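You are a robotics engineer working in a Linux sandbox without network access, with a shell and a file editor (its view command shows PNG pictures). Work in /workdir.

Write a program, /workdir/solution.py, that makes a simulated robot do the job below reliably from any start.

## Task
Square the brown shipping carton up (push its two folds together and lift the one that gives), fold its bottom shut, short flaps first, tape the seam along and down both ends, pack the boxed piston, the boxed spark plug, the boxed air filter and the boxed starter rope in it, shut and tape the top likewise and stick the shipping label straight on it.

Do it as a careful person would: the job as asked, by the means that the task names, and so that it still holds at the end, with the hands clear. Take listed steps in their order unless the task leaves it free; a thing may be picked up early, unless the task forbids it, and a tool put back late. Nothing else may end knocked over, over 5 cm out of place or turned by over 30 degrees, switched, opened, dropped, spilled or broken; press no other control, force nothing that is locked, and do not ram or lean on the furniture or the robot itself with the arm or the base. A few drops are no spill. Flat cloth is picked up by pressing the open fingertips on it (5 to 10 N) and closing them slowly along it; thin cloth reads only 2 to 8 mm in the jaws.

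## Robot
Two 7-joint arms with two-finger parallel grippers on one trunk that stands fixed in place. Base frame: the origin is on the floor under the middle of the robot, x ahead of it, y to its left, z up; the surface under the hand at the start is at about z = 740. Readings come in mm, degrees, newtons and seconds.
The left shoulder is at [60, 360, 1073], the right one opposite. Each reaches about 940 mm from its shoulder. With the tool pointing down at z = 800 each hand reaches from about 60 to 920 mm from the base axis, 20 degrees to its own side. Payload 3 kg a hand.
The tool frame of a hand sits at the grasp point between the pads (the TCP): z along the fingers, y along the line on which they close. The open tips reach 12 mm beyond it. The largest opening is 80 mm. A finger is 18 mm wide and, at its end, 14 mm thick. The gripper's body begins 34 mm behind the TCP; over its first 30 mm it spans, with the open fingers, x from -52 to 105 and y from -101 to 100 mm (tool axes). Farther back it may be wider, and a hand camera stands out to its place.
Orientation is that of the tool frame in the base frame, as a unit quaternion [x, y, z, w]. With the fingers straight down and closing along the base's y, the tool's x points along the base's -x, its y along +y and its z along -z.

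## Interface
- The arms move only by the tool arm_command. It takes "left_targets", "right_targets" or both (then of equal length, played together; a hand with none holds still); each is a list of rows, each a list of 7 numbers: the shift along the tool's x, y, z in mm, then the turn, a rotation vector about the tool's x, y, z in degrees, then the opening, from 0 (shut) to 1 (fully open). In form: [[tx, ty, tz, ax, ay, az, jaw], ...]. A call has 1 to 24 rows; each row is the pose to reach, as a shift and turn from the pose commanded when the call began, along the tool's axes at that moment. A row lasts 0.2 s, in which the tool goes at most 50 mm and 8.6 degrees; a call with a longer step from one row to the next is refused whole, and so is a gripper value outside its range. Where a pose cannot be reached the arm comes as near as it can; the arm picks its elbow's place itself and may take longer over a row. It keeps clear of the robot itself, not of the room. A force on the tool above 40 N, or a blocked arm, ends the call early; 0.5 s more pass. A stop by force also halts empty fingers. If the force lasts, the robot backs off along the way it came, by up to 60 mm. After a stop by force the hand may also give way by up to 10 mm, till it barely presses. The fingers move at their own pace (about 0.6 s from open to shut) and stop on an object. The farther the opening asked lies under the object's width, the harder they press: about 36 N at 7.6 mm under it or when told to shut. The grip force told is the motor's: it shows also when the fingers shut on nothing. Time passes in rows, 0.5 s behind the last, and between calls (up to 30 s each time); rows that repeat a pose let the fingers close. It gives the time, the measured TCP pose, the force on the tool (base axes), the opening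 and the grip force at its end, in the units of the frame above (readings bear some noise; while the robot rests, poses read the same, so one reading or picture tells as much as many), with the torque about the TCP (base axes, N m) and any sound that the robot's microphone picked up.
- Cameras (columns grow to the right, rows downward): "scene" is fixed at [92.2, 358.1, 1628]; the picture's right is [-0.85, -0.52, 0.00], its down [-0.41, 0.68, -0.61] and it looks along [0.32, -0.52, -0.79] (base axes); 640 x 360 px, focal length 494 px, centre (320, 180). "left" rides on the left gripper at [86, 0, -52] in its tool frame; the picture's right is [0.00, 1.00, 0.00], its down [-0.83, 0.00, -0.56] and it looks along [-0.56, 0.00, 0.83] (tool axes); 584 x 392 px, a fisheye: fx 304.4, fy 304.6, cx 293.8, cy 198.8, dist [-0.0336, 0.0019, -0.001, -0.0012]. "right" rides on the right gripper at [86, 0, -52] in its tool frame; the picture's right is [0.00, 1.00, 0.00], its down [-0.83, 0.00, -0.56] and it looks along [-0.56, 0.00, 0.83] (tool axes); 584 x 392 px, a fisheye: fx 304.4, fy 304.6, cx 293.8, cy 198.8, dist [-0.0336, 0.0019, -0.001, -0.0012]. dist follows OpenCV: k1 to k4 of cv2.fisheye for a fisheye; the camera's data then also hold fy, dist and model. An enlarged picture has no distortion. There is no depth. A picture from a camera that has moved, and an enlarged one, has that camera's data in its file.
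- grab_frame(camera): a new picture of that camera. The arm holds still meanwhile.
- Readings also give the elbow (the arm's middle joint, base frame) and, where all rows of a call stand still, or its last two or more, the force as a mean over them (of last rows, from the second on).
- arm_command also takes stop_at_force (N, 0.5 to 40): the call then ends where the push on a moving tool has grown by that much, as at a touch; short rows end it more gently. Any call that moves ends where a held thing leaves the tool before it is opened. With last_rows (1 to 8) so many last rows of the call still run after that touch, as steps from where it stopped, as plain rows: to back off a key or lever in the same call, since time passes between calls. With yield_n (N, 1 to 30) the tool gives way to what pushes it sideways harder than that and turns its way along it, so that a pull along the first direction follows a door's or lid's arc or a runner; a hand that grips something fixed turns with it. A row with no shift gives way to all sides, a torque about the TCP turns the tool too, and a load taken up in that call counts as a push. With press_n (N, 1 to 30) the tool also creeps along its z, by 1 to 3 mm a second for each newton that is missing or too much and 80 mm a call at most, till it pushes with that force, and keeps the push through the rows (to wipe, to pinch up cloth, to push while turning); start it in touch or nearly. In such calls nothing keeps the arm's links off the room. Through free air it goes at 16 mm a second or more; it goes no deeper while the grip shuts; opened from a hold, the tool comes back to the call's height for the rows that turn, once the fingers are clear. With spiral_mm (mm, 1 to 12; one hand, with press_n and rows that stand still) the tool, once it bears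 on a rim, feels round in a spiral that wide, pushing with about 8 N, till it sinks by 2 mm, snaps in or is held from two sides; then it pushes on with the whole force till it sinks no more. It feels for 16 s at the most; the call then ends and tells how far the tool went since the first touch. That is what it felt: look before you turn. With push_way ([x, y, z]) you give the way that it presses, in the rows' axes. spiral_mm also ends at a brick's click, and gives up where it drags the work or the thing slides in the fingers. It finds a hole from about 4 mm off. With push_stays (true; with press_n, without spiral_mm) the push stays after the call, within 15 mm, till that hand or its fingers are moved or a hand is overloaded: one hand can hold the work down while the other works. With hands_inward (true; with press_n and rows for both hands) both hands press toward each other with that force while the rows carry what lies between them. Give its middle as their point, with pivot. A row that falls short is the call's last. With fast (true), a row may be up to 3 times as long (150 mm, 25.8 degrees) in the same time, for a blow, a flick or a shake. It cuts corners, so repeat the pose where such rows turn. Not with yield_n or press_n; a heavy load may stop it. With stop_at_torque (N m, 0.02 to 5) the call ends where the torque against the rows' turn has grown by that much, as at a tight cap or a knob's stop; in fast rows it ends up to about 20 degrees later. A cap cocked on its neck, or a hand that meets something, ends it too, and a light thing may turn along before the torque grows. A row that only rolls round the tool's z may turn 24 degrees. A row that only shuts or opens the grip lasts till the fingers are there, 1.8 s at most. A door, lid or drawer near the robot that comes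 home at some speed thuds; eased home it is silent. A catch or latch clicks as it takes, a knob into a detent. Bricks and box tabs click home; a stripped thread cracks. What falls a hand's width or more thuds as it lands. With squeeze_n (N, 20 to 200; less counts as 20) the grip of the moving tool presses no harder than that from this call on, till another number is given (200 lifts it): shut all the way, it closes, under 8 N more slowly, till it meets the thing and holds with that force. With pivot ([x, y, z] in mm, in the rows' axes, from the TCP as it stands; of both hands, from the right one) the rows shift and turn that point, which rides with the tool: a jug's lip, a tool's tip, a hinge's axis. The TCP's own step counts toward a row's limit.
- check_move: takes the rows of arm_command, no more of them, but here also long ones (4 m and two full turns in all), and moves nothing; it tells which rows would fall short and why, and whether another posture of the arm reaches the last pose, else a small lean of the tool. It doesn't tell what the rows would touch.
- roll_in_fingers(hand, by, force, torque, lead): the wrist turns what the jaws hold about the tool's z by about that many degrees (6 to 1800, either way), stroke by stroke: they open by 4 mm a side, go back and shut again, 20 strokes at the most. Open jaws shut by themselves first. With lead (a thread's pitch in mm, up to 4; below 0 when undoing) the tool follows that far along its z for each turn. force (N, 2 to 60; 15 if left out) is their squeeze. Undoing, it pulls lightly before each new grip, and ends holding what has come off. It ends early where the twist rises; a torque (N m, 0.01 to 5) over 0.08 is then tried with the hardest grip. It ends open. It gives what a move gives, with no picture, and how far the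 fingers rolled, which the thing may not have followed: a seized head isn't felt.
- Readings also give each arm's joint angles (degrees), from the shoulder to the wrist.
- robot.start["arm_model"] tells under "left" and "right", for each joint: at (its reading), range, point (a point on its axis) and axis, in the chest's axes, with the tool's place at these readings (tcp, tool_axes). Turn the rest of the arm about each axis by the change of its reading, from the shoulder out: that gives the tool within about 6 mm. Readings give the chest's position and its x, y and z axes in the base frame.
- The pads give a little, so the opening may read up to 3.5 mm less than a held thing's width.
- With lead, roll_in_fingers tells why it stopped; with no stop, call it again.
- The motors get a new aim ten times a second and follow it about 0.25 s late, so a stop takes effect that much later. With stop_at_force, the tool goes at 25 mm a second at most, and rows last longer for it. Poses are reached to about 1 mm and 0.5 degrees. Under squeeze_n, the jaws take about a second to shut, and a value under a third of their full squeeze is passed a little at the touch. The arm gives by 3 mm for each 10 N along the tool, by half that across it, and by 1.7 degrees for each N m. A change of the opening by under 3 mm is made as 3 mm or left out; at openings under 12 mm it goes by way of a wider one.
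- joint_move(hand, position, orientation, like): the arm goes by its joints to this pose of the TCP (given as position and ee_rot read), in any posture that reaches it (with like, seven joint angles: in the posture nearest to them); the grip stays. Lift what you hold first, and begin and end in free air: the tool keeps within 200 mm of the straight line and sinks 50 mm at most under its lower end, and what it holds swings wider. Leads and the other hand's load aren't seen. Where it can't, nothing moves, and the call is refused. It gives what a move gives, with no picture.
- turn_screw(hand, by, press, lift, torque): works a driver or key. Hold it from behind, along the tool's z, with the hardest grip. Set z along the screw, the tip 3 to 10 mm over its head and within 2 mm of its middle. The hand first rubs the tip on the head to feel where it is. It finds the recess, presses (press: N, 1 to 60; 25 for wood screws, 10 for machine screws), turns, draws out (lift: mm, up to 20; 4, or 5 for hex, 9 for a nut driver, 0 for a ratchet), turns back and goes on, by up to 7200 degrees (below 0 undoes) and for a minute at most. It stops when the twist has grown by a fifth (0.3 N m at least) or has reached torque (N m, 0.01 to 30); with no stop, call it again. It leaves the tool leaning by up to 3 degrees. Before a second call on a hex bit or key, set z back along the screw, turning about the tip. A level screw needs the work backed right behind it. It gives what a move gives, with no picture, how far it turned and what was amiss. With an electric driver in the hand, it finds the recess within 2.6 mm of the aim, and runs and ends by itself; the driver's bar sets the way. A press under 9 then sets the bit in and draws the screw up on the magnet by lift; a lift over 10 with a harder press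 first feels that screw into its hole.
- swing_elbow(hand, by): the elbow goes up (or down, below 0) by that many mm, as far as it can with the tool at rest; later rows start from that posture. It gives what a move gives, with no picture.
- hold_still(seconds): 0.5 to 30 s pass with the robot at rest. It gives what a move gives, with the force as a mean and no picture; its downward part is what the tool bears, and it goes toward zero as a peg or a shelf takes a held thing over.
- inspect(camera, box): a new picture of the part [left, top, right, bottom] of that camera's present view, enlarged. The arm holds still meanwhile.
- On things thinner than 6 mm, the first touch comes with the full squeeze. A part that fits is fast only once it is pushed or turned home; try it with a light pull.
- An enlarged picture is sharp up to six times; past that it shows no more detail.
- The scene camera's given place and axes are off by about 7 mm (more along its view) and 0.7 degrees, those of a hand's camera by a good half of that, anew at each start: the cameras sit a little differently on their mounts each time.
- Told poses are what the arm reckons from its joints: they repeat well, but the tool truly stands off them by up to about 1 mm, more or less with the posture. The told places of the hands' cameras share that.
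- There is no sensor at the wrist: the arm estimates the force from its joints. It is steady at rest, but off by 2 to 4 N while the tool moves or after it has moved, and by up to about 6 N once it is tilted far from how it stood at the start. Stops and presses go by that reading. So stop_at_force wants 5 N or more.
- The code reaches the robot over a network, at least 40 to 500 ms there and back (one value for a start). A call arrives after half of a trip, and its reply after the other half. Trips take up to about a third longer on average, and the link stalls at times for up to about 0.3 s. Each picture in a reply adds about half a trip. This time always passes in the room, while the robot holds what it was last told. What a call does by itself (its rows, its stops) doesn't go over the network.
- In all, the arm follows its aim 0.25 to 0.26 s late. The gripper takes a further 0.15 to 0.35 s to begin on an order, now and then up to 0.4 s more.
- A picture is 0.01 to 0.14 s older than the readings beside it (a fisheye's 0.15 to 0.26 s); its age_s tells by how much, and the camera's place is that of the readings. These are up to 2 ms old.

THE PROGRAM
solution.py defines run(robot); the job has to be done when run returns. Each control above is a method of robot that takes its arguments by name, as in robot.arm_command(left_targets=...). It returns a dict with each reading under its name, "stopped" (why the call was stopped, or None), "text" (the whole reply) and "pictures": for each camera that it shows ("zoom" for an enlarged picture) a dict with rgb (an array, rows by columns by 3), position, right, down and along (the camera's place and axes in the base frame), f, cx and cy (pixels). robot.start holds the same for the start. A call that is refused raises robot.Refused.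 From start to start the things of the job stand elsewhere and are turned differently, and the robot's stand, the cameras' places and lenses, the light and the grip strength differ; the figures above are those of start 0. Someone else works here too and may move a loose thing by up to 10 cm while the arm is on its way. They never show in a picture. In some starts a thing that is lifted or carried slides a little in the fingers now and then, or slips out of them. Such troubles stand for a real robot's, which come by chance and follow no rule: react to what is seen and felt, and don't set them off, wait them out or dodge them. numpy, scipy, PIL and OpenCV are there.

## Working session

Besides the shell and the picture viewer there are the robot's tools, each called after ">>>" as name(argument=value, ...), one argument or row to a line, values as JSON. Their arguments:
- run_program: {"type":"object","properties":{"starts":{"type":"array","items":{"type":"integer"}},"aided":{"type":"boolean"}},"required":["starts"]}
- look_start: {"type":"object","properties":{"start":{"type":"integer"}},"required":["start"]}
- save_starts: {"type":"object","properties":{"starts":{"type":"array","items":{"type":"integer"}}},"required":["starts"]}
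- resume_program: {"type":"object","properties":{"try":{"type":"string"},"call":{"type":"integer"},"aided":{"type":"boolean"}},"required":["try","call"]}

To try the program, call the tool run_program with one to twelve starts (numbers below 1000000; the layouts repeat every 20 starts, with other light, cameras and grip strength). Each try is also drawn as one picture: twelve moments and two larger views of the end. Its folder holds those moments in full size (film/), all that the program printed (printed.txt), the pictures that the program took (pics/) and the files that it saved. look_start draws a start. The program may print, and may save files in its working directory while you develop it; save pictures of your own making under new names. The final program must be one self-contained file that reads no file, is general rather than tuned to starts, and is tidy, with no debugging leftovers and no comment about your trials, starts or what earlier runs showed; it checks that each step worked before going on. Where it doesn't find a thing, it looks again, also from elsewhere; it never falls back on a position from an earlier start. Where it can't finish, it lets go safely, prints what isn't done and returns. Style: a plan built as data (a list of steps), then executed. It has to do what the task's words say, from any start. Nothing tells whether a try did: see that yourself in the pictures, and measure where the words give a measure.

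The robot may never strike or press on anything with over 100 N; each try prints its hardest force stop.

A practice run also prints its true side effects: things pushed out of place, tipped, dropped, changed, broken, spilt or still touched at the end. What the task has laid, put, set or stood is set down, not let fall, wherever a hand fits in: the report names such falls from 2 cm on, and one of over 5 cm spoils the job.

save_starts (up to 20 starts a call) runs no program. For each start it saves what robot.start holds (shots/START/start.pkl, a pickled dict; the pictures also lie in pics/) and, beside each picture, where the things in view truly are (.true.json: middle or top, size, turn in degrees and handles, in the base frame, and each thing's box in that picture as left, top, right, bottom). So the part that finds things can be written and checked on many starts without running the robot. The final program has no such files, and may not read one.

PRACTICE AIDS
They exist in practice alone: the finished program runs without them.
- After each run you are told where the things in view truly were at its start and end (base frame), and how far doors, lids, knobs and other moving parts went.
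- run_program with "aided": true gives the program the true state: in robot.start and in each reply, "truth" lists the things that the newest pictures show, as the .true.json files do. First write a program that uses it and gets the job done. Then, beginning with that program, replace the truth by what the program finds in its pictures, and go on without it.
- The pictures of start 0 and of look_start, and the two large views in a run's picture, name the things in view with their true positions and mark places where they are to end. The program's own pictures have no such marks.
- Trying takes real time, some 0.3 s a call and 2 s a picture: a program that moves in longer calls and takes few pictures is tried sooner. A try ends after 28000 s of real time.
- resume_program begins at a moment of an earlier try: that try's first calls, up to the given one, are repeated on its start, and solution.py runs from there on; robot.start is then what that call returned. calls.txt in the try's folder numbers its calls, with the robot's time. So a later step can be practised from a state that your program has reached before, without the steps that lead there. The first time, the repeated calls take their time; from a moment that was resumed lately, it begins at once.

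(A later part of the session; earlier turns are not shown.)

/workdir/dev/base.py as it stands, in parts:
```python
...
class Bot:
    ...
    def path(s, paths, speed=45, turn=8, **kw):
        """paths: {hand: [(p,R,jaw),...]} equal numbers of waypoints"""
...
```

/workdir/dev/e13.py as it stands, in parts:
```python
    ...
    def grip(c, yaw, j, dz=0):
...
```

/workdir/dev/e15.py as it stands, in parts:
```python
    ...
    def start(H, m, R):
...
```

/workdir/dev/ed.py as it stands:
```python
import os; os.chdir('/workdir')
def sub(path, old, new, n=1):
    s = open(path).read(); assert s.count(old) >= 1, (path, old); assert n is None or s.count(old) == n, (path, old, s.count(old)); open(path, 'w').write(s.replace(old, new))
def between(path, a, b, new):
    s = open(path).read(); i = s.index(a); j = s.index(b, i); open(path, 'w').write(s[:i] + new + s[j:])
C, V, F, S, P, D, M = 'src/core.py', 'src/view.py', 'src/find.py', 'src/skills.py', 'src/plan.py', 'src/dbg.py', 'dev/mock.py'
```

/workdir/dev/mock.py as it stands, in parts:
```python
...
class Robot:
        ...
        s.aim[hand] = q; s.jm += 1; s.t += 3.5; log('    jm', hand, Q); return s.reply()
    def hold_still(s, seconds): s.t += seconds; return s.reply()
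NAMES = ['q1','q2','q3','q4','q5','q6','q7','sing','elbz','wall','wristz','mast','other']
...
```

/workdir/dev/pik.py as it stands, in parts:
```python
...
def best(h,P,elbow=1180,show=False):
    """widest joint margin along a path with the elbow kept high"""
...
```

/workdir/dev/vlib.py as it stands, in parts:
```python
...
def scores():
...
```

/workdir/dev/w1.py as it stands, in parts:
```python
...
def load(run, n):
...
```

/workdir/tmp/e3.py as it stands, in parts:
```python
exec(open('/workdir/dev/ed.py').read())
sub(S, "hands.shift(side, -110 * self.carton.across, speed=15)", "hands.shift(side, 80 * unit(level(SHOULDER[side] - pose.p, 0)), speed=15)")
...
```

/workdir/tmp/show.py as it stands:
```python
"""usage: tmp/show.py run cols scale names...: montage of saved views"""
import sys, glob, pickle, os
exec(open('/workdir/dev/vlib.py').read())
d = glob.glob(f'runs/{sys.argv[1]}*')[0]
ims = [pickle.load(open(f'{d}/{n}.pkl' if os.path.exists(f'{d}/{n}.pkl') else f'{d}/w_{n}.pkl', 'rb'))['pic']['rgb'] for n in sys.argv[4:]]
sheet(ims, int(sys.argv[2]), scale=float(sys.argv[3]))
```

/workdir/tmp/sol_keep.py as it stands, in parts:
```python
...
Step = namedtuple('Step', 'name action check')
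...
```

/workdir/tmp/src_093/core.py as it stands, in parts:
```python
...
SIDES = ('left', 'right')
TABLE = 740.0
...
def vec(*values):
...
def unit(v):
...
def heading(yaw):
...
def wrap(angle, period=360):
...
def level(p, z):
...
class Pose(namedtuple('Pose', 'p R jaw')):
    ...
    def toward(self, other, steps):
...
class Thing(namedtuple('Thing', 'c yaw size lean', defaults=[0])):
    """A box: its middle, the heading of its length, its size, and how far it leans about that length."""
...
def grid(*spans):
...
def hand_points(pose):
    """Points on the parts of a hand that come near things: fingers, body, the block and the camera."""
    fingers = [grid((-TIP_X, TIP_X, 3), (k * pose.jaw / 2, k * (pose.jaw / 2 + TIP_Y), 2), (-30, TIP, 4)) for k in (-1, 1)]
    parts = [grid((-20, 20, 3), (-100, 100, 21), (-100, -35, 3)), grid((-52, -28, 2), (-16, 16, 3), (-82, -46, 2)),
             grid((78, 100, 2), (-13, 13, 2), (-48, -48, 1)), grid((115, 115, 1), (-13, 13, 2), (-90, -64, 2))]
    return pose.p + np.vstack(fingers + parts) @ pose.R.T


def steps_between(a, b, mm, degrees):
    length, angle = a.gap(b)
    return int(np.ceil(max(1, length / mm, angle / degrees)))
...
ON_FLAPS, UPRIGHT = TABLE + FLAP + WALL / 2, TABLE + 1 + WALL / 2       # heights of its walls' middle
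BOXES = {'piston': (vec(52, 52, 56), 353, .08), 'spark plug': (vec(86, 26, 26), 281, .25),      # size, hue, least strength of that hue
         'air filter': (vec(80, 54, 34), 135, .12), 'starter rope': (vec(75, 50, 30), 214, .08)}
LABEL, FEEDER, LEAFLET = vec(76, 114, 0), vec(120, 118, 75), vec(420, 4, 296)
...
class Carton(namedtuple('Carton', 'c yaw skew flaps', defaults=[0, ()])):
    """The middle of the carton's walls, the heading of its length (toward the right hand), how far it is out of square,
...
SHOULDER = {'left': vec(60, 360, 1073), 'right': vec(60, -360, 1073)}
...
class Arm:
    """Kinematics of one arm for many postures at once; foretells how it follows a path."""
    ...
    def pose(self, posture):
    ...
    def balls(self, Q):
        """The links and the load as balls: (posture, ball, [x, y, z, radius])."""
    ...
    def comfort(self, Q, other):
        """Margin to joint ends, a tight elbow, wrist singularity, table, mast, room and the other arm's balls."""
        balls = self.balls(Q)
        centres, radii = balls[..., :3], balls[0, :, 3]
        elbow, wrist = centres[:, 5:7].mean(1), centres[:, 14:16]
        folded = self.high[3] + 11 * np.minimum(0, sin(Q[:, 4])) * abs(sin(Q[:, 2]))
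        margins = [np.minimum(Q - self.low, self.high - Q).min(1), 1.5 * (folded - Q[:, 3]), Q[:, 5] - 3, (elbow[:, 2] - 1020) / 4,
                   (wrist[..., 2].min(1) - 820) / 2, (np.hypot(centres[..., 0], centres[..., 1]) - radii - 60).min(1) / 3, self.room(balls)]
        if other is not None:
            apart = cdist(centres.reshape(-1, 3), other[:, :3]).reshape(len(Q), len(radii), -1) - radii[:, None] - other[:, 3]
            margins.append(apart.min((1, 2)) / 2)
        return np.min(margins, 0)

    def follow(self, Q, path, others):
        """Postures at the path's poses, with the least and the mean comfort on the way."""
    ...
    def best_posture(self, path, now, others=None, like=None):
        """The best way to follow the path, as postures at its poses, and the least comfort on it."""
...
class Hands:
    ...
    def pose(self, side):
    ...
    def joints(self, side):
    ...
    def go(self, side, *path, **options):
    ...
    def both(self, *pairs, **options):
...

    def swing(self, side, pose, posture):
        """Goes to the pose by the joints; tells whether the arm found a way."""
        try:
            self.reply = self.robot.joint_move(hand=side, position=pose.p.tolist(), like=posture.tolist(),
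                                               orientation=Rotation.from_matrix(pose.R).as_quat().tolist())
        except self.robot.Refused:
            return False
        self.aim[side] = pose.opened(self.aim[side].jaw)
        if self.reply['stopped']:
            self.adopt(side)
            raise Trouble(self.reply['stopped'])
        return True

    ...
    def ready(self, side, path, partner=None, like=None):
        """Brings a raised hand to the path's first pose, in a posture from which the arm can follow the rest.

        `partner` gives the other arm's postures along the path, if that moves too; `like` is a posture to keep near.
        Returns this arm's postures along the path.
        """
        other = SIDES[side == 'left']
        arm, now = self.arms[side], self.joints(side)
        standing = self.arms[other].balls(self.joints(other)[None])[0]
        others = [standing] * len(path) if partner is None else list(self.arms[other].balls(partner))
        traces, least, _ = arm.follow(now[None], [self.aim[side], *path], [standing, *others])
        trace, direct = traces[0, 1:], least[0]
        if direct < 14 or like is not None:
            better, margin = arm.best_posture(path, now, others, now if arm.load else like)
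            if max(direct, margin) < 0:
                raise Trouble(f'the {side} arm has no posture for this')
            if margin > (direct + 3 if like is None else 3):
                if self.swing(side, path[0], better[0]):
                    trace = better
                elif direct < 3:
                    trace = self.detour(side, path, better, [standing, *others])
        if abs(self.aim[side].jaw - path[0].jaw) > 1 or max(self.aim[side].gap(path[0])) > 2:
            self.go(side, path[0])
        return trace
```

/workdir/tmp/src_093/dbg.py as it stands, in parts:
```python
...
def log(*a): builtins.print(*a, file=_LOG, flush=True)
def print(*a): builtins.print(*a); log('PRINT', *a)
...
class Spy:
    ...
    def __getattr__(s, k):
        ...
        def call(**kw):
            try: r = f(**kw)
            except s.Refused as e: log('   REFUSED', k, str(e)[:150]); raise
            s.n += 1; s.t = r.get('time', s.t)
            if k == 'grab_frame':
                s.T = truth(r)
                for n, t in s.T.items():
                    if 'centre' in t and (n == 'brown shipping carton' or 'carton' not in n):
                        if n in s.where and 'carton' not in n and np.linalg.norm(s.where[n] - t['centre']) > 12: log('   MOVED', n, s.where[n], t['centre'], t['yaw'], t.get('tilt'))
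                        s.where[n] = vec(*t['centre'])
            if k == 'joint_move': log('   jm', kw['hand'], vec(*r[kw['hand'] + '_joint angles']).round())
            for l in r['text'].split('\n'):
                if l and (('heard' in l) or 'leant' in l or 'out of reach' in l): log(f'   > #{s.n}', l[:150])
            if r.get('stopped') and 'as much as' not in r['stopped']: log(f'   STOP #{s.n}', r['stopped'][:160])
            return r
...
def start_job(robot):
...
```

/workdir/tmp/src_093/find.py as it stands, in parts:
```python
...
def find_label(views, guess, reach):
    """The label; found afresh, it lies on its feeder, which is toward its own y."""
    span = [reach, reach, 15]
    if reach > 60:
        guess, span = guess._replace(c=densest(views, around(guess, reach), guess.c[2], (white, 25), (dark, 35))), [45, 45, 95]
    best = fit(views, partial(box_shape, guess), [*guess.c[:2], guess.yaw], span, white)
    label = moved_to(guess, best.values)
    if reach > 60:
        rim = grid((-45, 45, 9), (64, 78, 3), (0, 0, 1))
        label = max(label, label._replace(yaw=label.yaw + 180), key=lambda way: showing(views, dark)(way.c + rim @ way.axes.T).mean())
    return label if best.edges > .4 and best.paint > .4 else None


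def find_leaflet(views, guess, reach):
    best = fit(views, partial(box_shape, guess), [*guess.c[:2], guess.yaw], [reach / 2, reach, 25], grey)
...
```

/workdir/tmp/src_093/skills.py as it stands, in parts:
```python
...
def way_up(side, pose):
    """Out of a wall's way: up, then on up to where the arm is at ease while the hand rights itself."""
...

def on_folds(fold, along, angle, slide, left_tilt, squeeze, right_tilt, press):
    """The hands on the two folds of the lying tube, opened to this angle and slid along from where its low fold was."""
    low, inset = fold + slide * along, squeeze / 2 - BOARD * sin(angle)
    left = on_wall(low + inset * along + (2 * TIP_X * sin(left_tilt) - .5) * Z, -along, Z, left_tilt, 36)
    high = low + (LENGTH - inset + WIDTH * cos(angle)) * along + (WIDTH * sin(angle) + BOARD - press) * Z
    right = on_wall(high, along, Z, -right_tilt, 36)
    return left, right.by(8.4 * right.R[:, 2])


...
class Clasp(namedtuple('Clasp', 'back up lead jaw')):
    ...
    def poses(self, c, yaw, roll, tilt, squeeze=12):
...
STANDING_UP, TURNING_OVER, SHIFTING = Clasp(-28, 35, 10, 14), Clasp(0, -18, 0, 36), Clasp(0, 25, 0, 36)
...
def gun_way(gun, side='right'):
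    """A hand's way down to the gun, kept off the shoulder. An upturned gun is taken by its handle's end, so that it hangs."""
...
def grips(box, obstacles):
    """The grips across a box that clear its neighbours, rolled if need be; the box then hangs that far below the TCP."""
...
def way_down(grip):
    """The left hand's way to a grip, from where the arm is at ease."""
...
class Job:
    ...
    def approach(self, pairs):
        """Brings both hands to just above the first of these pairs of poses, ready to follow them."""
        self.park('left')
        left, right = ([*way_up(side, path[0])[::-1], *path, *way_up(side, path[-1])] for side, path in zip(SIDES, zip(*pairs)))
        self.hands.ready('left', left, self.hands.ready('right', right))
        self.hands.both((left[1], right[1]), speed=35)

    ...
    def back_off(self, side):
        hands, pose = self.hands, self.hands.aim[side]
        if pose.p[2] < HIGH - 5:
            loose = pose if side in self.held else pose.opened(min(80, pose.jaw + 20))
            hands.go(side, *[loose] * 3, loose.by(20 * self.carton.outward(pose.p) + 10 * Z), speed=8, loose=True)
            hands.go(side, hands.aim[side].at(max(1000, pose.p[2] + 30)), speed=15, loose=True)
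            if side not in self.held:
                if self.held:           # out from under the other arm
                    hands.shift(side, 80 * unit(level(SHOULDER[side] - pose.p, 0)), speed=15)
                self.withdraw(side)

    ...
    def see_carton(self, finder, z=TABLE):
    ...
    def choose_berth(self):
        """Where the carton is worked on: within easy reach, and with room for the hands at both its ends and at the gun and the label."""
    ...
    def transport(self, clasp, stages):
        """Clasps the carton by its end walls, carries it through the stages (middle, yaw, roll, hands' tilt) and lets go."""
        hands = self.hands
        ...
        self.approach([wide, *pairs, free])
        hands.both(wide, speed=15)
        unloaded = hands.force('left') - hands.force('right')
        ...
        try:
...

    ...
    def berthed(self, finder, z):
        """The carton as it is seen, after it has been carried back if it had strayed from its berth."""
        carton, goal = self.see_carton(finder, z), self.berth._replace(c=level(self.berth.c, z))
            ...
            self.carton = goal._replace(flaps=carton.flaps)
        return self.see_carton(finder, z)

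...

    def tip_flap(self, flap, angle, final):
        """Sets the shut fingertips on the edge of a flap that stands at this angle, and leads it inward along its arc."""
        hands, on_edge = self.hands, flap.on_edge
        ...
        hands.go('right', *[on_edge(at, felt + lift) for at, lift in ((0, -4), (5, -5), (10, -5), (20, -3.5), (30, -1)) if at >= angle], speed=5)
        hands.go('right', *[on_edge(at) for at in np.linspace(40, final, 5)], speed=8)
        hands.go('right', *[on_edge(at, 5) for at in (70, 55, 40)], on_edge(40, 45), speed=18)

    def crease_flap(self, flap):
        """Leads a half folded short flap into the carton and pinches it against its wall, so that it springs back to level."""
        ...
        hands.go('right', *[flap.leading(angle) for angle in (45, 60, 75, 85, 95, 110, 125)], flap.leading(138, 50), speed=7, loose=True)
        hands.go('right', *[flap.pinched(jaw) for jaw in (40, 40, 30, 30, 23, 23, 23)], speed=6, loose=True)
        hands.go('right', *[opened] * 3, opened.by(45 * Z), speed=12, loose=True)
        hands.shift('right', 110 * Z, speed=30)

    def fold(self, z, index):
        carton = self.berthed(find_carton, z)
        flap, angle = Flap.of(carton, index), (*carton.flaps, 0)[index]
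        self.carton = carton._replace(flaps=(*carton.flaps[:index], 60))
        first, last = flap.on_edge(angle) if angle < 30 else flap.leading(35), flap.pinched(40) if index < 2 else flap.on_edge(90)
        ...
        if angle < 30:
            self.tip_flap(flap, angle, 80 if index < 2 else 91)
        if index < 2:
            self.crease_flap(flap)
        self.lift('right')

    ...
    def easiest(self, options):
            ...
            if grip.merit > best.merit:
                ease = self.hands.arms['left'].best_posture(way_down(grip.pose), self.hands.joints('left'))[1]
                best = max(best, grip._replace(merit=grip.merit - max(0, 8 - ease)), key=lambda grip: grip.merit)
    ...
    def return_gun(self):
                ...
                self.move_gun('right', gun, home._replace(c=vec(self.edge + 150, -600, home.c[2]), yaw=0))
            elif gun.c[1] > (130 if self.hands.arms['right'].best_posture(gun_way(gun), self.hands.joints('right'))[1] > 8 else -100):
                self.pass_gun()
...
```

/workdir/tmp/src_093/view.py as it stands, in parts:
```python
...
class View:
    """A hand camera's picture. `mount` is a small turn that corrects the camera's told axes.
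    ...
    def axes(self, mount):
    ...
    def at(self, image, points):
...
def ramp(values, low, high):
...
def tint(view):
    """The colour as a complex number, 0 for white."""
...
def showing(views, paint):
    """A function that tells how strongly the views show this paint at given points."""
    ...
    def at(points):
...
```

```bash
cd /workdir; python3 - <<'EOF'
import re, glob, numpy as np
rows = []
for f in sorted(glob.glob('/workdir/runs/0[789]*/log.txt')):
    s = open(f).read()
    for a, keys in ((4, ('lb', 'rb')), (15, ('lt', 'rt'))):
        m = re.search(rf'^== {a} .*?^== {a + 1}', s, re.M | re.S); n = re.search(rf'^== {a + 1} .*?tip_flap\+8 \| r z\d+ d\[(.*?)\] F\[(.*?)\]', s, re.M | re.S)
        if m and n:
            v = [re.findall(k + r'=(\d+)', m.group(0)) for k in keys]
            if all(v): F = np.array(n.group(2).split(), float); rows.append((a, int(v[0][-1]), int(v[1][-1]), np.hypot(*F[:2]), F[2]))
R = np.array(rows)
for a in (4, 15):
    r = R[R[:, 0] == a]; print(a, 'l', np.percentile(r[:, 1], [0, 25, 50, 75, 100]), 'r', np.percentile(r[:, 2], [0, 25, 50, 75, 100]))
    for lo in np.unique(r[:, 1:3].min(1)): k = r[:, 1:3].min(1) == lo; print('  ', lo, k.sum(), r[k, 3].round().astype(int).tolist(), r[k, 4].mean().round())
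EOF
grep -n -A4 "^def white\|^def brown" src/view.py | head -24; grep -h " label \.[0-9]" runs/0[789]*/log.txt | awk '{print $3}' | grep -v ",.00" | sed 's/.*,//' | sort -n | head -12 | tr '\n' ' '; python3 tmp/show.py 093_start703 2 0.8 v54 v59 >/dev/null
```

```text
4 l [ 84.  97.  99. 100. 102.] r [82.   84.25 85.   86.   88.  ]
   82.0 1 [3] 10.0
   83.0 2 [4, 2] 9.0
   84.0 7 [3, 3, 3, 4, 3, 3, 2] 9.0
   85.0 14 [3, 4, 4, 4, 2, 4, 3, 3, 3, 2, 4, 2, 3, 3] 9.0
   86.0 5 [5, 3, 1, 5, 3] 9.0
   87.0 3 [3, 2, 4] 8.0
   88.0 2 [3, 2] 10.0
15 l [83. 84. 85. 86. 88.] r [82. 84. 85. 86. 88.]
   82.0 1 [3] 10.0
   83.0 3 [7, 4, 7] 10.0
   84.0 10 [5, 6, 3, 5, 4, 4, 3, 3, 4, 3] 8.0
   85.0 8 [3, 3, 6, 5, 4, 4, 5, 3] 7.0
   86.0 6 [5, 3, 6, 3, 5, 4] 7.0
   87.0 1 [4] 5.0
155:def brown(view):
156-    return ramp(view.tone[..., 1], .025, .055) * ramp(view.tone[..., 2], .12, .06)
157-
158-
159:def white(view):
160-    return ramp(view.tone[..., 0], .15, .35) * ramp(abs(tint(view)), .16, .1)
161-
162-
163-def shaded(view):
.34 .57 .57 .61 .62 .62 .66 .66 .66 .67 .67 .70 
```

View /workdir/tmp/a.png

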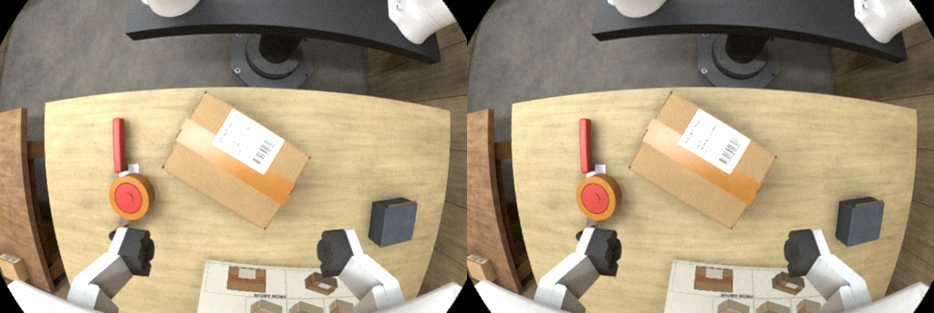

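```bash
cd /workdir; sed -n '/^class View/,/def pixels/p' src/view.py | grep -n "tone" | cut -c1-200; grep -A2 "^def tint" src/view.py; cat > tmp/t2.py <<'EOF'
exec(open('/workdir/dev/vlib.py').read())
np.set_printoptions(precision=2)
out = []
for d in sorted(glob.glob('runs/093_*') + glob.glob('runs/089_*')):
    for f in sorted(glob.glob(d + '/v*.pkl'))[::-1][:6]:
        v = pickle.load(open(f, 'rb')); T = v['T'].get('shipping label')
        if not T or not ('label' in v['step']): continue
        view = View(v['pic'], v['mount'], 80); lab = Thing(vec(*T['centre']), T['yaw'], LABEL)
        P = lab.c + grid((-32, 32, 9), (-50, 50, 13), (0, 0, 1)) @ lab.axes.T; t = view.at(view.tone, P)
        out.append((np.median(t[:, 0]), np.percentile(t[:, 0], 25), np.median(view.at(tint(view), P)), showing([view], white)(P).mean(), d[-3:], f[-7:-4], T['centre'][2]))
for o in sorted(out)[:8]: print(np.array(o[:4]), *o[4:])
EOF
python3 tmp/t2.py
```

```text
4:    `tone` holds brightness, redness and blueness against the table's wood; `edges` the edges' strength and direction.
16:        tone = blurred(self.colour, 1)
17:        wood = tone[(self.usable > 0) & (tone[..., 0] > 4.4) & (abs(tone[..., 2] + .35) < .25)]
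20:        self.tone = tone - np.median(wood[wood[:, 1] <= np.percentile(wood[:, 1], 40)], 0)
def tint(view):
    """The colour as a complex number, 0 for white."""
    return view.tone[..., 1] + .11 + 1j * (view.tone[..., 2] - .255)Traceback (most recent call last):
  File "/workdir/tmp/t2.py", line 10, in <module>
    out.append((np.median(t[:, 0]), np.percentile(t[:, 0], 25), np.median(view.at(tint(view), P)), showing([view], white)(P).mean(), d[-3:], f[-7:-4], T['centre'][2]))
                                                                          ~~~~~~~^^^^^^^^^^^^^^^
  File "<string>", line 75, in at
  File "<string>", line 21, in sample
cv2.error: OpenCV(4.12.0) :-1: error: (-5:Bad argument) in function 'remap'
> Overload resolution failed:
>  - src data type = complex64 is not supported
>  - Expected Ptr<cv::UMat> for argument 'src'
```

```bash
cd /workdir; sed -i 's/np.median(view.at(tint(view), P))/np.median(view.at(abs(tint(view)), P))/' tmp/t2.py; python3 tmp/t2.py; grep -n "white" src/*.py | cut -c1-150
```

```text
[-0.95 -1.01  0.05  0.  ] 704 v47 815.0
[-0.88 -0.94  0.04  0.  ] 710 v51 815.0
[-0.85 -1.03  0.05  0.  ] 609 v47 815.0
[ 0.14 -0.81  0.02  0.  ] 616 v57 815.0
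[ 0.18 -0.86  0.01  0.  ] 617 v47 815.0
[ 0.2  -0.11  0.01  0.  ] 718 v47 815.0
[0.22 0.2  0.02 0.  ] 612 v55 815.0
[ 0.23 -0.04  0.01  0.  ] 712 v47 815.0
src/find.py:83:        guess, span = guess._replace(c=densest(views, around(guess, reach), guess.c[2], (white, 25), (dark, 35))), [45, 45, 95]
src/find.py:84:    best = fit(views, partial(box_shape, guess), [*guess.c[:2], guess.yaw], span, white)
src/view.py:136:    """The colour as a complex number, 0 for white."""
src/view.py:159:def white(view):
```

```bash
cd /workdir; sed -i "s/if not T or not ('label' in v\['step'\]): continue/if not T or not ('label' in v['step']) or T['centre'][2] < 830: continue/" tmp/t2.py; python3 tmp/t2.py
```

```text
[0.28 0.27 0.02 0.55] 612 v57 845.0
[0.28 0.27 0.02 0.57] 703 v59 845.0
[0.29 0.27 0.02 0.59] 612 v58 845.0
[0.3  0.28 0.02 0.64] 703 v55 845.0
[0.31 0.3  0.02 0.71] 703 v60 845.0
[0.35 0.3  0.01 0.79] 715 v49 845.0
[0.36 0.35 0.04 0.86] 616 v59 845.0
[0.37 0.32 0.01 0.81] 715 v50 845.0
```

```bash
cd /workdir; for r in 714 704; do grep -o "^== [0-9]* \|\b[lr][bt]=[0-9]*" runs/093_start$r/log.txt | tr '\n' ' ' | cut -c1-520; echo; done; awk '/^== 4/,/^== 5/' runs/093_start704/log.txt | grep "crease" | sed 's/ | q.*//' | cut -c1-120;  awk '/^== 15/,/^== 16/' runs/093_start704/log.txt | grep "crease" | sed 's/ | q.*//' | cut -c1-120
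```

```text
== 0  == 1  == 2  == 3  rb=102 == 4  lb=98 rb=83 == 5  lb=89 rb=85 == 6  lb=87 rb=88 == 7  lb=87 rb=88 lb=88 rb=88 lb=88 rb=88 lb=88 rb=88 lb=88 rb=88 lb=88 rb=88 lb=88 rb=88 lb=88 rb=88 lb=88 rb=88 lb=88 rb=88 lb=88 rb=88 lb=88 rb=88 

== 0  == 1  == 2  == 3  rb=104 == 4  lb=100 rb=85 == 5  lb=89 rb=86 == 6  lb=88 rb=88 == 7  lb=88 rb=88 lb=90 rb=90 == 8  == 9  lb=90 rb=90 == 10  == 11  == 12  == 13  == 14  rt=86 == 15  lt=84 rt=86 == 16  lt=86 rt=88 == 17  lt=88 rt=88 == 18  lt=88 rt=88 lt=90 rt=90 == 19  == 20  lt=90 rt=90 lt=90 rt=90 == 21  lt=90 rt=90 == 22  

  . #105 crease_flap+3 | r z981 d[-0.3  0.4  0.1] F[1.  0.5 0.1] w55.7
  . #106 crease_flap+4 | r z902 d[-0.2 -1.1  1.3] F[ 0.8 -2.   5.8] w55.8
  . #108 crease_flap+5 | r z895 d[0.3 0.9 0.7] F[ 1.  -0.7  3.2] w23.4
  . #108 crease_flap+5 | r z895 d[0.3 0.9 0.7] F[ 1.  -0.7  3.2] w23.4
  . #109 crease_flap+6 | r z940 d[-0.5  0.   0.5] F[ 2.   0.1 -1.1] w56.3
  . #110 crease_flap+7 | r z1049 d[-0.6  0.4 -0.5] F[ 1.  -0.1 -1.6] w56.3
  . #372 crease_flap+3 | r z898 d[ 0.4 -0.6  0.2] F[2.5 0.2 1.3] w55.8
  . #373 crease_flap+4 | r z818 d[ 0.3 -0.8  1.4] F[-0.2 -2.7  5.7] w56.2
  . #374 crease_flap+5 | r z811 d[ 1.  -0.6  0.5] F[ 0.  -3.4  1.1] w22.9
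  . #375 crease_flap+6 | r z856 d[0.1 0.2 0.5] F[ 0.4 -2.1 -0.9] w55.8
  . #376 crease_flap+7 | r z965 d[-0.1 -0.6  0. ] F[ 2.4 -0.2 -1.7] w55.8
```

```bash
cd /workdir; cat > tmp/e4.py <<'EOF'
exec(open('/workdir/dev/ed.py').read())
sub(V, "ramp(view.tone[..., 0], .15, .35) * ramp(abs(tint(view)), .16, .1)", "ramp(view.tone[..., 0], .08, .24) * ramp(abs(tint(view)), .16, .1)")
sub(F, "best.edges > .4 and best.paint > .4 else None\n\n\ndef find_leaflet", "best.edges > .4 and best.paint > .3 else None\n\n\ndef find_leaflet")
sub(C, '''    def swing(self''', '''    def wait(self, seconds):
        self.reply = self.robot.hold_still(seconds=seconds)

    def ease(self, side, path):
        """The margin with which the arm can follow the path from its best posture."""
        return self.arms[side].best_posture(path, self.joints(side))[1]

    def swing(self''')
sub(S, "self.hands.arms['left'].best_posture(way_down(grip.pose), self.hands.joints('left'))[1]", "self.hands.ease('left', way_down(grip.pose))")
sub(S, "self.hands.arms['right'].best_posture(gun_way(gun), self.hands.joints('right'))[1]", "self.hands.ease('right', gun_way(gun))")
sub(S, "hands.aim[side].at(max(1000, pose.p[2] + 30))", "hands.aim[side].at(max(1015, pose.p[2] + 30))")
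sub(S, "80 * unit(level(SHOULDER[side] - pose.p, 0)), speed=15)", "80 * unit(level(SHOULDER[side] - pose.p, 0)) + 15 * Z, speed=15)")
# creases
sub(S, '''    def tip_flap(self, flap, angle, final):
        """Sets the shut fingertips on the edge of a flap that stands at this angle, and leads it inward along its arc."""''',
'''    def tip_flap(self, flap, angle, final, dwell):
        """Sets the shut fingertips on the edge of a flap that stands at this angle, leads it inward along its arc and holds it there."""''')
sub(S, "np.linspace(40, final, 5)], speed=8)\n", "np.linspace(40, final, 5)], speed=8)\n        hands.wait(dwell)\n")
sub(S, "    def crease_flap(self, flap):", "    def crease_flap(self, flap, dwell):")
sub(S, "23, 23, 23)], speed=6, loose=True)\n", "23, 23, 23)], speed=6, loose=True)\n        hands.wait(dwell)\n")
sub(S, "    def fold(self, z, index):\n", '    def fold(self, z, index):\n        """Folds a flap; the longer it is held, the less it springs back."""\n')
sub(S, "self.tip_flap(flap, angle, 80 if index < 2 else 91)", "self.tip_flap(flap, angle, *((80, .5) if index < 2 else (91, 7)))")
sub(S, "self.crease_flap(flap)", "self.crease_flap(flap, 2.5 if z == UPRIGHT else .5)")
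sub(S, "flaps=(*carton.flaps[:index], 60))", "flaps=(*carton.flaps[:index], 52))")
# shoulder singularity
sub(C, "Q[:, 5] - 3, (elbow[:, 2] - 1020) / 4,\n                   (wrist", "Q[:, 5] - 3,\n                   np.hypot(Q[:, 1], abs(Q[:, 2]) - 90) - 10, (elbow[:, 2] - 1020) / 4, (wrist")
sub(C, "820) / 2, (np.hypot(centres", "820) / 2,\n                   (np.hypot(centres")
sub(C, "a tight elbow, wrist singularity, table", "a tight elbow, singular postures, table")
sub(M, "    def hold_still(s, seconds): s.t", "    def hold_still(s, seconds): assert seconds >= .5; s.t")
EOF
python3 tmp/e4.py; grep -A5 "margins = \[np.minimum" src/core.py; cat > tmp/plan.py <<'EOF'
def trials(job):
    rng = np.random.default_rng(int(job.edge)); job.choose_berth(); robot = job.hands.robot; res = {}; hands = job.hands
    for i in range(10):
        z = (ON_FLAPS, UPRIGHT)[i % 2]; goal = job.berth._replace(c=level(job.berth.c, z)); a = rng.uniform(0, 360)
        carton = Carton(goal.c + rng.uniform(50, 100) * heading(a), goal.yaw + rng.uniform(-20, 20))
        if i == 0: carton = Carton(goal.c + vec(-55, 48, 0), goal.yaw - 12)
        row = []
        for tilt, lead in ((43, 0), (43, 25), (43, -25), (30, 0)):
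            clasp = SHIFTING._replace(lead=lead); stages = [(at.c + lift * Z, at.yaw, 0, tilt) for at, lift in ((carton, 0), (carton, 15), (goal, 15), (goal, -1))]
            pairs = [clasp.poses(*stages[0], -36), *[clasp.poses(*s) for s in stages], clasp.poses(*stages[-1], -36)]
            e = [hands.ease(side, [*way_up(side, path[0])[::-1], *path, *way_up(side, path[-1])]) for side, path in zip(SIDES, zip(*pairs))]
            row.append(f'{e[0]:.0f}/{e[1]:.0f}')
            if min(e) > 5 and len(row) == 1: break
        if len(row) > 1: print('  ', (carton.c - goal.c)[:2], f'{carton.yaw - goal.yaw:.0f}', i % 2, *row, hands.arms['right'].why[:0])
PLAN = [PLAN[0], Step('x', trials, lambda job: None)]
EOF
export OMP_NUM_THREADS=1 OPENBLAS_NUM_THREADS=1; (python3 dev/mock.py 14 0 > tmp/m1 2>&1 & python3 dev/mock.py 2 3 7 > tmp/m2 2>&1; wait); cat tmp/m1 tmp/m2 | cut -c1-150
```

```text
        margins = [np.minimum(Q - self.low, self.high - Q).min(1), 1.5 * (folded - Q[:, 3]), Q[:, 5] - 3,
                   np.hypot(Q[:, 1], abs(Q[:, 2]) - 90) - 10, (elbow[:, 2] - 1020) / 4, (wrist[..., 2].min(1) - 820) / 2,
                   (np.hypot(centres[..., 0], centres[..., 1]) - radii - 60).min(1) / 3, self.room(balls)]
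        if other is not None:
            apart = cdist(centres.reshape(-1, 3), other[:, :3]).reshape(len(Q), len(radii), -1) - radii[:, None] - other[:, 3]
            margins.append(apart.min((1, 2)) / 2)
   [-55.  48.] -12 0 30/-18 30/-4 30/-18 30/-9 
   [ 77. -35.] -10 1 -216/10 -955/19 29/-1 -47/10 
   [-53.  -8.] 5 0 29/5 29/15 29/-9 29/6 
   [-70.  43.] 9 1 29/4 29/14 28/-2 29/5 
   [-29. -62.] -4 0 29/4 24/15 29/-8 29/5 
   [-31.  73.] -12 1 30/1 30/4 30/-28 30/2 
   [-92.  -2.] 2 0 29/-7 29/6 29/-29 29/-5 
14 e380 t29 c10 cpu11
   [-55.  48.] -12 0 30/-24 30/-4 29/-172 30/-15 
   [63.  5.] -17 0 1/5 -339/14 -0/-3 8/8 
   [-32.  59.] -17 1 30/-10 14/-3 26/-19 29/-8 
0 e280 t29 c10 cpu8
   [-55.  48.] -12 0 30/-23 29/-4 27/-354 28/-17 
   [ -2. -66.] -12 1 29/4 29/14 23/-6 28/3 
   [-25.  93.] -0 0 29/1 30/11 26/-10 28/3 
   [-49.  50.] -10 0 30/-18 30/0 28/-286 28/-14 
2 e230 t29 c10 cpu8
   [-55.  48.] -12 0 29/-22 30/-5 30/-27 29/-13 
   [-15.  92.] -12 1 30/2 30/5 30/-17 30/3 
   [26. 52.] -17 0 30/1 -270/6 30/-9 30/4 
   [-43.  27.] -20 1 29/-12 19/-7 29/-27 29/-10 
   [-95.   3.] 10 0 29/1 29/12 24/-16 28/1 
   [-22.  63.] -3 1 30/3 30/10 30/-5 30/5 
   [-77.  38.] -17 1 29/-20 30/-14 29/-33 29/-19 
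3 e330 t29 c10 cpu12
   [-55.  48.] -12 0 30/-11 14/-3 30/-21 30/-6 
   [ 13. -52.] -16 1 -259/5 -843/11 25/-13 -134/7 
   [-47. -23.] -1 0 30/1 14/11 29/-9 30/3 
   [-59. -71.] -1 1 29/4 19/14 29/-4 29/4 
7 e430 t29 c10 cpu12
```

```bash
cd /workdir; mv tmp/plan.py tmp/plan_stray.py; cat > tmp/e5.py <<'EOF'
exec(open('/workdir/dev/ed.py').read())
sub(S, "def on_folds(", '''def entering(pairs):
    """Each hand's path through its share of these pairs of poses, with the ways down to it and up from it."""
    return [[*way_up(side, path[0])[::-1], *path, *way_up(side, path[-1])] for side, path in zip(SIDES, zip(*pairs))]


def on_folds(''')
sub(S, "        left, right = ([*way_up(side, path[0])[::-1], *path, *way_up(side, path[-1])] for side, path in zip(SIDES, zip(*pairs)))\n", "        left, right = entering(pairs)\n")
sub(S, '''                for k in (-1, 1)]


STANDING_UP''', '''                for k in (-1, 1)]

    def route(self, stages):
        """The poses for each of the stages (middle, yaw, roll, hands' tilt), between two that stand off the walls."""
        return [self.poses(*stages[0], -36), *[self.poses(*stage) for stage in stages], self.poses(*stages[-1], -36)]


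STANDING_UP''')
between(S, '        """Clasps the carton by its end walls', "        hands.both(wide, speed=15)", '''        """Clasps the carton by its end walls, carries it through the stages and lets go."""
        hands, (wide, *pairs, free) = self.hands, clasp.route(stages)
        self.approach([wide, *pairs, free])
''')
between(S, '        """The carton as it is seen, after', "        return self.see_carton(finder, z)", '''        """The carton as it is seen; if it has strayed from its berth, it is first carried back where the arms can do so."""
        carton, goal = self.see_carton(finder, z), self.berth._replace(c=level(self.berth.c, z))
        if np.linalg.norm(carton.c - goal.c) > 35 or abs(wrap(carton.yaw - goal.yaw)) > 9:
            stages = [(at.c + lift * Z, at.yaw, 0, 43) for at, lift in ((carton, 0), (carton, 15), (goal, 15), (goal, 8), (goal, -1))]
            ease, clasp = max((min(map(self.hands.ease, SIDES, entering(clasp.route(stages)))), clasp) for clasp in (SHIFTING, SHIFTING._replace(lead=25)))
            if ease > 0:
                self.transport(clasp, stages)
                self.carton = goal._replace(flaps=carton.flaps)
''')
EOF
python3 tmp/e5.py; cat > tmp/t2.py <<'EOF'
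exec(open('/workdir/dev/vlib.py').read())
np.set_printoptions(precision=1)
res = []
for d in sorted(glob.glob('runs/093_*') + glob.glob('runs/089_*') + glob.glob('runs/076_*')):
    vs = [pickle.load(open(f'{d}/v{i:02d}.pkl', 'rb')) for i in (7, 8)]; T = vs[0]['T'].get('shipping label') or vs[1]['T'].get('shipping label')
    mount = pickle.load(open(f'{d}/s01.pkl', 'rb'))[1]; edge = mount['edge']; views = [View(v['pic'], mount['mounts']['left']) for v in vs]
    r = find_label(views, Thing(vec(edge + 330, 170, TABLE + FEEDER[2]), 270, LABEL), 300)
    res.append(d[-3:] + (f":{np.linalg.norm(r.c - T['centre']):.0f}/{wrap(r.yaw - T['yaw']):.0f} " + scores() if r else ' NONE ' + scores()))
print(*res, sep=' | ')
EOF
python3 tmp/t2.py
```

```text
500:0/-0 .70,.95 | 501:4/1 .66,.96 | 504:2/0 .78,1.00 | 507:2/0 .80,.92 | 508:2/1 .74,.96 | 509:0/-1 .72,.88 | 510:1/1 .75,.85 | 511:1/-0 .75,.94 | 514:4/1 .73,.95 | 515:1/1 .79,.96 | 600:1/1 .77,.93 | 602:1/1 .75,.93 | 603:1/0 .75,.95 | 605:2/0 .76,.95 | 606:4/1 .75,.98 | 609:2/-1 .76,.72 | 612:2/-0 .78,.94 | 613:1/0 .78,.94 | 616:2/1 .77,.96 | 617:1/0 .77,.97 | 618:0/-0 .78,.93 | 619:2/1 .79,.96 | 701:2/1 .74,.93 | 703:1/0 .76,.96 | 704:2/0 .77,.99 | 707:3/-0 .73,.97 | 708:1/-0 .71,.96 | 710:1/0 .78,.87 | 711:1/0 .77,.96 | 712:3/0 .78,.97 | 713:1/1 .77,.98 | 714:1/1 .77,.94 | 715:2/1 .74,.96 | 718:1/0 .77,.98
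```

```bash
cd /workdir; dev/mall 200 > tmp/mall.txt; sed 's/ t[0-9]* c[0-9]* cpu[0-9]*//; s/berth\[[^]]*\]//; s/\[ *[0-9]*\. *-[0-9]*\.\][0-9]*>\[[^]]*\][0-9]*//' tmp/mall.txt
```

```text
0 e280  L[82]  L[83]
1 e280  squup[l2 r8 a46 f197 l:starter rope20 j3] L[82]  pacairfil[l1 r36 a108 f213 l:label23 j3] L[83]
2 e230  L[87]  L[89]
3 e330  squup[l14 r0 a46 f143 l:starter rope22 j2] L[77]  DRAG air filter L[77]
4 e380  L[83]  L[83]
5 e280  squup[l4 r5 a46 f136 l:piston4 j3] L[75]  L[75]
6 e330  squup[l13 r9 a26 f2 l:feeder14 j3] L[83]  L[83]
7 e430  L[77]  L[77]
8 e280  L[82]  L[83]
9 e380  L[83]  L[83]
10 e330  L[83]  L[83]
11 e330  L[85]  L[85]
12 e380  L[83]  L[83]
13 e380  L[83]  DRAG spark plug L[83]
14 e380  L[83]  L[83]
15 e380  L[78]  L[78]
16 e280  L[82]  L[83]
17 e380  L[83]  L[83]
18 e380  L[83]  L[83]
19 e380  L[83]  DRAG starter rope L[83]
```

```bash
cd /workdir; python3 - <<'EOF'
exec(open('/workdir/dev/ed.py').read())
sub(C, "np.hypot(Q[:, 1], abs(Q[:, 2]) - 90) - 10,", "1 + np.hypot(Q[:, 1], abs(Q[:, 2]) - 90) / 2,")
EOF
cat > tmp/t1.py <<'EOF'
import sys, os, pickle
os.chdir('/workdir')
for f in ('core', 'view', 'find', 'skills', 'plan'): exec(open(f'src/{f}.py').read())
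np.set_printoptions(precision=0, suppress=True, linewidth=200)
st = pickle.load(open('shots/10/start.pkl', 'rb')); L = Arm(st, 'left'); far = [Thing(vec(0, -900, 0), 0, vec(1, 1, 1))]
for c, yaw, name in (((484.3, 361.3), 74.2, 'spark plug'), ((431, 283), 68, 'spark plug'), ((452, 254), 89, 'spark plug'), ((600, 364), -82, 'spark plug'), ((530, 336), -47, 'air filter'), ((515, 216), -117, 'air filter'), ((414, 261), 123, 'piston'), ((373, 234), -138, 'spark plug')):
  size = BOXES[name][0]; box = Thing(vec(*c, TABLE + size[2] / 2), yaw, size); out = []
  for g in grips(box, far):
    if g.merit < 4.9: continue
    way = way_down(g.pose); b, m = L.best_posture(way, vec(2,-33,6,142,4,71,6))
    dense = [way[0]] + [x for a, b in zip(way, way[1:]) for x in a.toward(b, 8)]; tr = L.follow(b[:1], dense, [None] * len(dense))[0][0]
    out.append(f"{b[0][:3]}>{b[-1][:3]} m{m:.0f} d{np.hypot(tr[:, 1], abs(tr[:, 2]) - 90).min():.0f}")
  print(c, *out[:2], sep=' | ')
EOF
python3 tmp/t1.py
```

```text
(484.3, 361.3) | [-62. -40.  50.]>[-130.  -30.  139.] m10 d18 | [-62. -42.  51.]>[-124.  -32.  136.] m11 d22
(431, 283) | [-20. -36.  26.]>[-16.  19.  18.] m6 d51 | [-17. -36.  25.]>[-14.  19.  17.] m6 d51
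(452, 254) | [-24. -33.  32.]>[-20.  23.  25.] m10 d42 | [-44. -43.  48.]>[-111.  -29.  138.] m11 d20
(600, 364) | [ 20.  -3. -19.]>[ 14.  32. -12.] m20 d71 | [-0. -4. -1.]>[-0. 31. -1.] m15 d89
(530, 336) | [-73. -38.  62.]>[-117.  -43.  128.] m10 d33 | [-21. -18.  21.]>[-15.  25.  13.] m12 d66
(515, 216) | [-16. -17.  31.]>[-7. 27. 21.] m15 d54 | [-27. -19.  39.]>[-16.  29.  26.] m17 d44
(414, 261) | [-42. -48.  44.]>[-104.  -20.  131.] m8 d18 | [-39. -47.  44.]>[-101.  -20.  132.] m9 d17
(373, 234) | [-36. -50.  46.]>[-90. -27. 131.] m6 d24 | [-38. -50.  46.]>[-91. -29. 130.] m4 d25
```

```bash
cd /workdir; cat > tmp/x6.py <<'EOF'
def run(robot):
    job = start_job(robot); hands = job.hands; L = hands.arms['left']; I = lambda q: q.round().astype(int).tolist()
    def go(q, tag):
        now = hands.joints('left'); pose = L.pose(q); ok = hands.swing('left', pose, q); got = hands.joints('left')
        log('X', tag, ok, 'now', I(now[:3]), 'like', I(q[:3]), 'got', I(got[:3]), 'elbow dz', round(L.balls(got[None])[0, 5:7, 2].mean() - L.balls(q[None])[0, 5:7, 2].mean()))
    park = vec(2, -33, 6, 142, 4, 71, 6)
    for q in ([-61, -39, 49, 133, 29, 77, -132], [-66, -42, 52, 133, 32, 78, -134], [-20, -36, 26, 140, 12, 72, -100], [-73, -38, 62, 128, 30, 80, -20], [46, 21, 12, 92, -4, 67, -143], [56, -2, 19, 128, 1, 49, 0]):
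        go(park, 'park'); go(vec(*q), 'first'); go(vec(*q), 'again')
EOF
src/mk -x tmp/x6.py
```

```text
ok 1890 lines
```

>>> run_program(
  starts=[710],
  aided=true,
)

```text
start 710: the program ran to its end; ended at 37 s after 18 calls; force stops 0; side effects: none; picture: runs/095_start710/film.png
truly, at the start (base frame, mm): brown shipping carton middle [494.0, -84.0, 742.0], turned -102.0 degrees; boxed piston middle [482.0, 272.0, 768.0], turned 89.0 degrees; brown shipping carton inside top [451.0, -74.0, 828.0], turned -102.0 degrees; boxed spark plug middle [484.0, 361.0, 753.0], turned -106.0 degrees; boxed air filter middle [555.0, 142.0, 757.0], turned 74.0 degrees; boxed starter rope middle [447.0, 157.0, 755.0], turned -144.0 degrees; shipping label middle [736.0, 59.0, 815.0], turned -90.0 degrees; brown shipping carton left top flap middle [590.0, -69.0, 749.0], turned to 0.0 degrees (shut 90.0, open 0.0); brown shipping carton front top flap middle [586.0, -104.0, 742.0], turned to 0.0 degrees (shut 90.0, open 0.0); carton leaflet middle [827.0, -256.0, 873.0], turned -86.0 degrees; brown shipping carton left wall middle [502.0, -49.0, 749.0], turned to 2.0 degrees (shut 90.0, open 0.0); brown shipping carton back top flap middle [549.0, -270.0, 752.0], turned to 0.0 degrees (shut 90.0, open 0.0); brown shipping carton back wall middle [458.0, -250.0, 752.0], turned to 178.0 degrees (shut 90.0, open 0.0); brown shipping carton right top flap middle [538.0, -303.0, 745.0], turned to -0.0 degrees (shut 90.0, open 0.0); label feeder middle [762.0, 59.0, 777.0], turned -90.0 degrees; brown shipping carton left bottom flap middle [414.0, -30.0, 749.0], turned to 0.0 degrees (shut 90.0, open 0.0)
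truly, at the end (base frame, mm): brown shipping carton middle [494.0, -84.0, 742.0], turned -102.0 degrees; boxed piston middle [482.0, 272.0, 768.0], turned 89.0 degrees; brown shipping carton inside top [451.0, -74.0, 828.0], turned -102.0 degrees; boxed spark plug middle [484.0, 361.0, 753.0], turned -106.0 degrees; boxed air filter middle [555.0, 142.0, 757.0], turned 74.0 degrees; boxed starter rope middle [447.0, 157.0, 755.0], turned -144.0 degrees; shipping label middle [736.0, 59.0, 815.0], turned -90.0 degrees; brown shipping carton left top flap middle [590.0, -69.0, 749.0], turned to 0.0 degrees (shut 90.0, open 0.0); brown shipping carton front top flap middle [586.0, -104.0, 742.0], turned to 0.0 degrees (shut 90.0, open 0.0); brown shipping carton back bottom flap middle [366.0, -229.0, 752.0], turned to 0.0 degrees (shut 90.0, open 0.0); carton leaflet middle [827.0, -256.0, 873.0], turned -86.0 degrees; brown shipping carton right bottom flap middle [362.0, -264.0, 745.0], turned to -0.0 degrees (shut 90.0, open 0.0); brown shipping carton left wall middle [502.0, -49.0, 749.0], turned to 2.0 degrees (shut 90.0, open 0.0); brown shipping carton back top flap middle [549.0, -270.0, 752.0], turned to 0.0 degrees (shut 90.0, open 0.0); brown shipping carton front bottom flap middle [403.0, -63.0, 742.0], turned to 0.0 degrees (shut 90.0, open 0.0); brown shipping carton back wall middle [458.0, -250.0, 752.0], turned to 178.0 degrees (shut 90.0, open 0.0)
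truly, parts that move: brown shipping carton left top flap turns from 90 (shut) to 0 (open) degrees: 0 at the start, 0 to 0 on the way, 0 at the end; brown shipping carton front top flap turns from 90 (shut) to 0 (open) degrees: 0 at the start, 0 to 0 on the way, 0 at the end; brown shipping carton left wall turns from 90 (shut) to 0 (open) degrees: 2 at the start, 2 to 2 on the way, 2 at the end; brown shipping carton back top flap turns from 90 (shut) to 0 (open) degrees: 0 at the start, 0 to 0 on the way, 0 at the end; brown shipping carton back wall turns from 90 (shut) to 0 (open) degrees: 178 at the start, 178 to 178 on the way, 178 at the end; brown shipping carton right top flap turns from 90 (shut) to 0 (open) degrees: -0 at the start, -0 to -0 on the way, -0 at the end; brown shipping carton left bottom flap turns from 90 (shut) to 0 (open) degrees: 0 at the start, 0 to 0 on the way, 0 at the end; brown shipping carton back bottom flap turns from 90 (shut) to 0 (open) degrees: 0 at the start, 0 to 0 on the way, 0 at the end
```

```bash
cd /workdir; grep "^X" runs/095_start710/log.txt
```

```text
X park True now [4, 3, 4] like [2, -33, 6] got [2, -33, 6] elbow dz 0
X first True now [2, -33, 6] like [-61, -39, 49] got [-56, -36, 46] elbow dz 10
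X again True now [-56, -36, 46] like [-61, -39, 49] got [-56, -36, 46] elbow dz 10
X park True now [-56, -36, 46] like [2, -33, 6] got [2, -33, 6] elbow dz 0
X first True now [2, -33, 6] like [-66, -42, 52] got [-61, -38, 49] elbow dz 12
X again True now [-61, -38, 49] like [-66, -42, 52] got [-61, -38, 49] elbow dz 13
X park True now [-61, -38, 49] like [2, -33, 6] got [2, -33, 6] elbow dz 0
X first True now [2, -33, 6] like [-20, -36, 26] got [-19, -36, 25] elbow dz 0
X again True now [-19, -36, 25] like [-20, -36, 26] got [-19, -36, 25] elbow dz 0
X park True now [-19, -36, 25] like [2, -33, 6] got [2, -33, 6] elbow dz 0
X first True now [2, -33, 6] like [-73, -38, 62] got [-71, -36, 61] elbow dz 5
X again True now [-71, -36, 61] like [-73, -38, 62] got [-71, -36, 61] elbow dz 5
X park True now [-71, -36, 61] like [2, -33, 6] got [2, -33, 6] elbow dz 0
X first False now [2, -33, 6] like [46, 21, 12] got [2, -33, 6] elbow dz 44
X again False now [2, -33, 6] like [46, 21, 12] got [2, -33, 6] elbow dz 44
X park True now [2, -33, 6] like [2, -33, 6] got [2, -33, 6] elbow dz 0
X first True now [2, -33, 6] like [56, -2, 19] got [52, -2, 23] elbow dz 0
X again True now [52, -2, 23] like [56, -2, 19] got [52, -2, 23] elbow dz 0
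```

```bash
cd /workdir; python3 - <<'EOF'
exec(open('/workdir/dev/ed.py').read())
sub(C, '''                    trace = better
                elif direct < 3:''', '''                    trace, reached = better, self.joints(side)
                    if arm.follow(reached[None], path, others)[1][0] < min(margin, 14) - 2:     # the arm ends a little off the posture asked for
                        self.swing(side, path[0], 2 * better[0] - reached)
                elif direct < 3:''')
sub(D, "log('   jm', kw['hand'], vec(*r[kw['hand'] + '_joint angles']).round())", "log('   jm', kw['hand'], vec(*r[kw['hand'] + '_joint angles']).round(), 'like', vec(*kw['like'][:3]).round())")
EOF
export OMP_NUM_THREADS=1 OPENBLAS_NUM_THREADS=1; (python3 dev/mock.py 1 3 6 > tmp/m1 2>&1 & python3 dev/mock.py 2 5 10 > tmp/m2 2>&1; wait); cat tmp/m1 tmp/m2 | cut -c1-190; src/mk; cp -r src tmp/src_096
```

```text
1 e280 t1012 c404 cpu25 [ 385. -178.]280>[60.  0.]272 squup[l2 r8 a46 f197 l:starter rope20 j3] L[82] berth[ 475. -200.] L[83]
3 e330 t1031 c412 cpu28 [ 517. -138.]278>[-75. -15.]260 L[77] berth[ 498. -200.] DRAG air filter L[77]
6 e330 t1013 c403 cpu26 [ 561. -156.]350>[0. 0.]266 squup[l12 r9 a26 f2 l:feeder14 j3] L[83] berth[ 498. -200.] L[83]
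2 e230 t1004 c399 cpu26 [ 413. -197.]279>[60.  0.]272 L[89, 63] berth[ 452. -200.] L[89]
5 e280 t1004 c401 cpu25 [ 390. -152.]270>[60.  0.]272 squup[l4 r5 a46 f136 l:piston4 j3] L[75] berth[ 475. -200.] L[75]
10 e330 t976 c389 cpu25 [ 476. -167.]258>[0. 0.]258 L[83] berth[ 498. -200.] L[83]
ok 1883 lines
```

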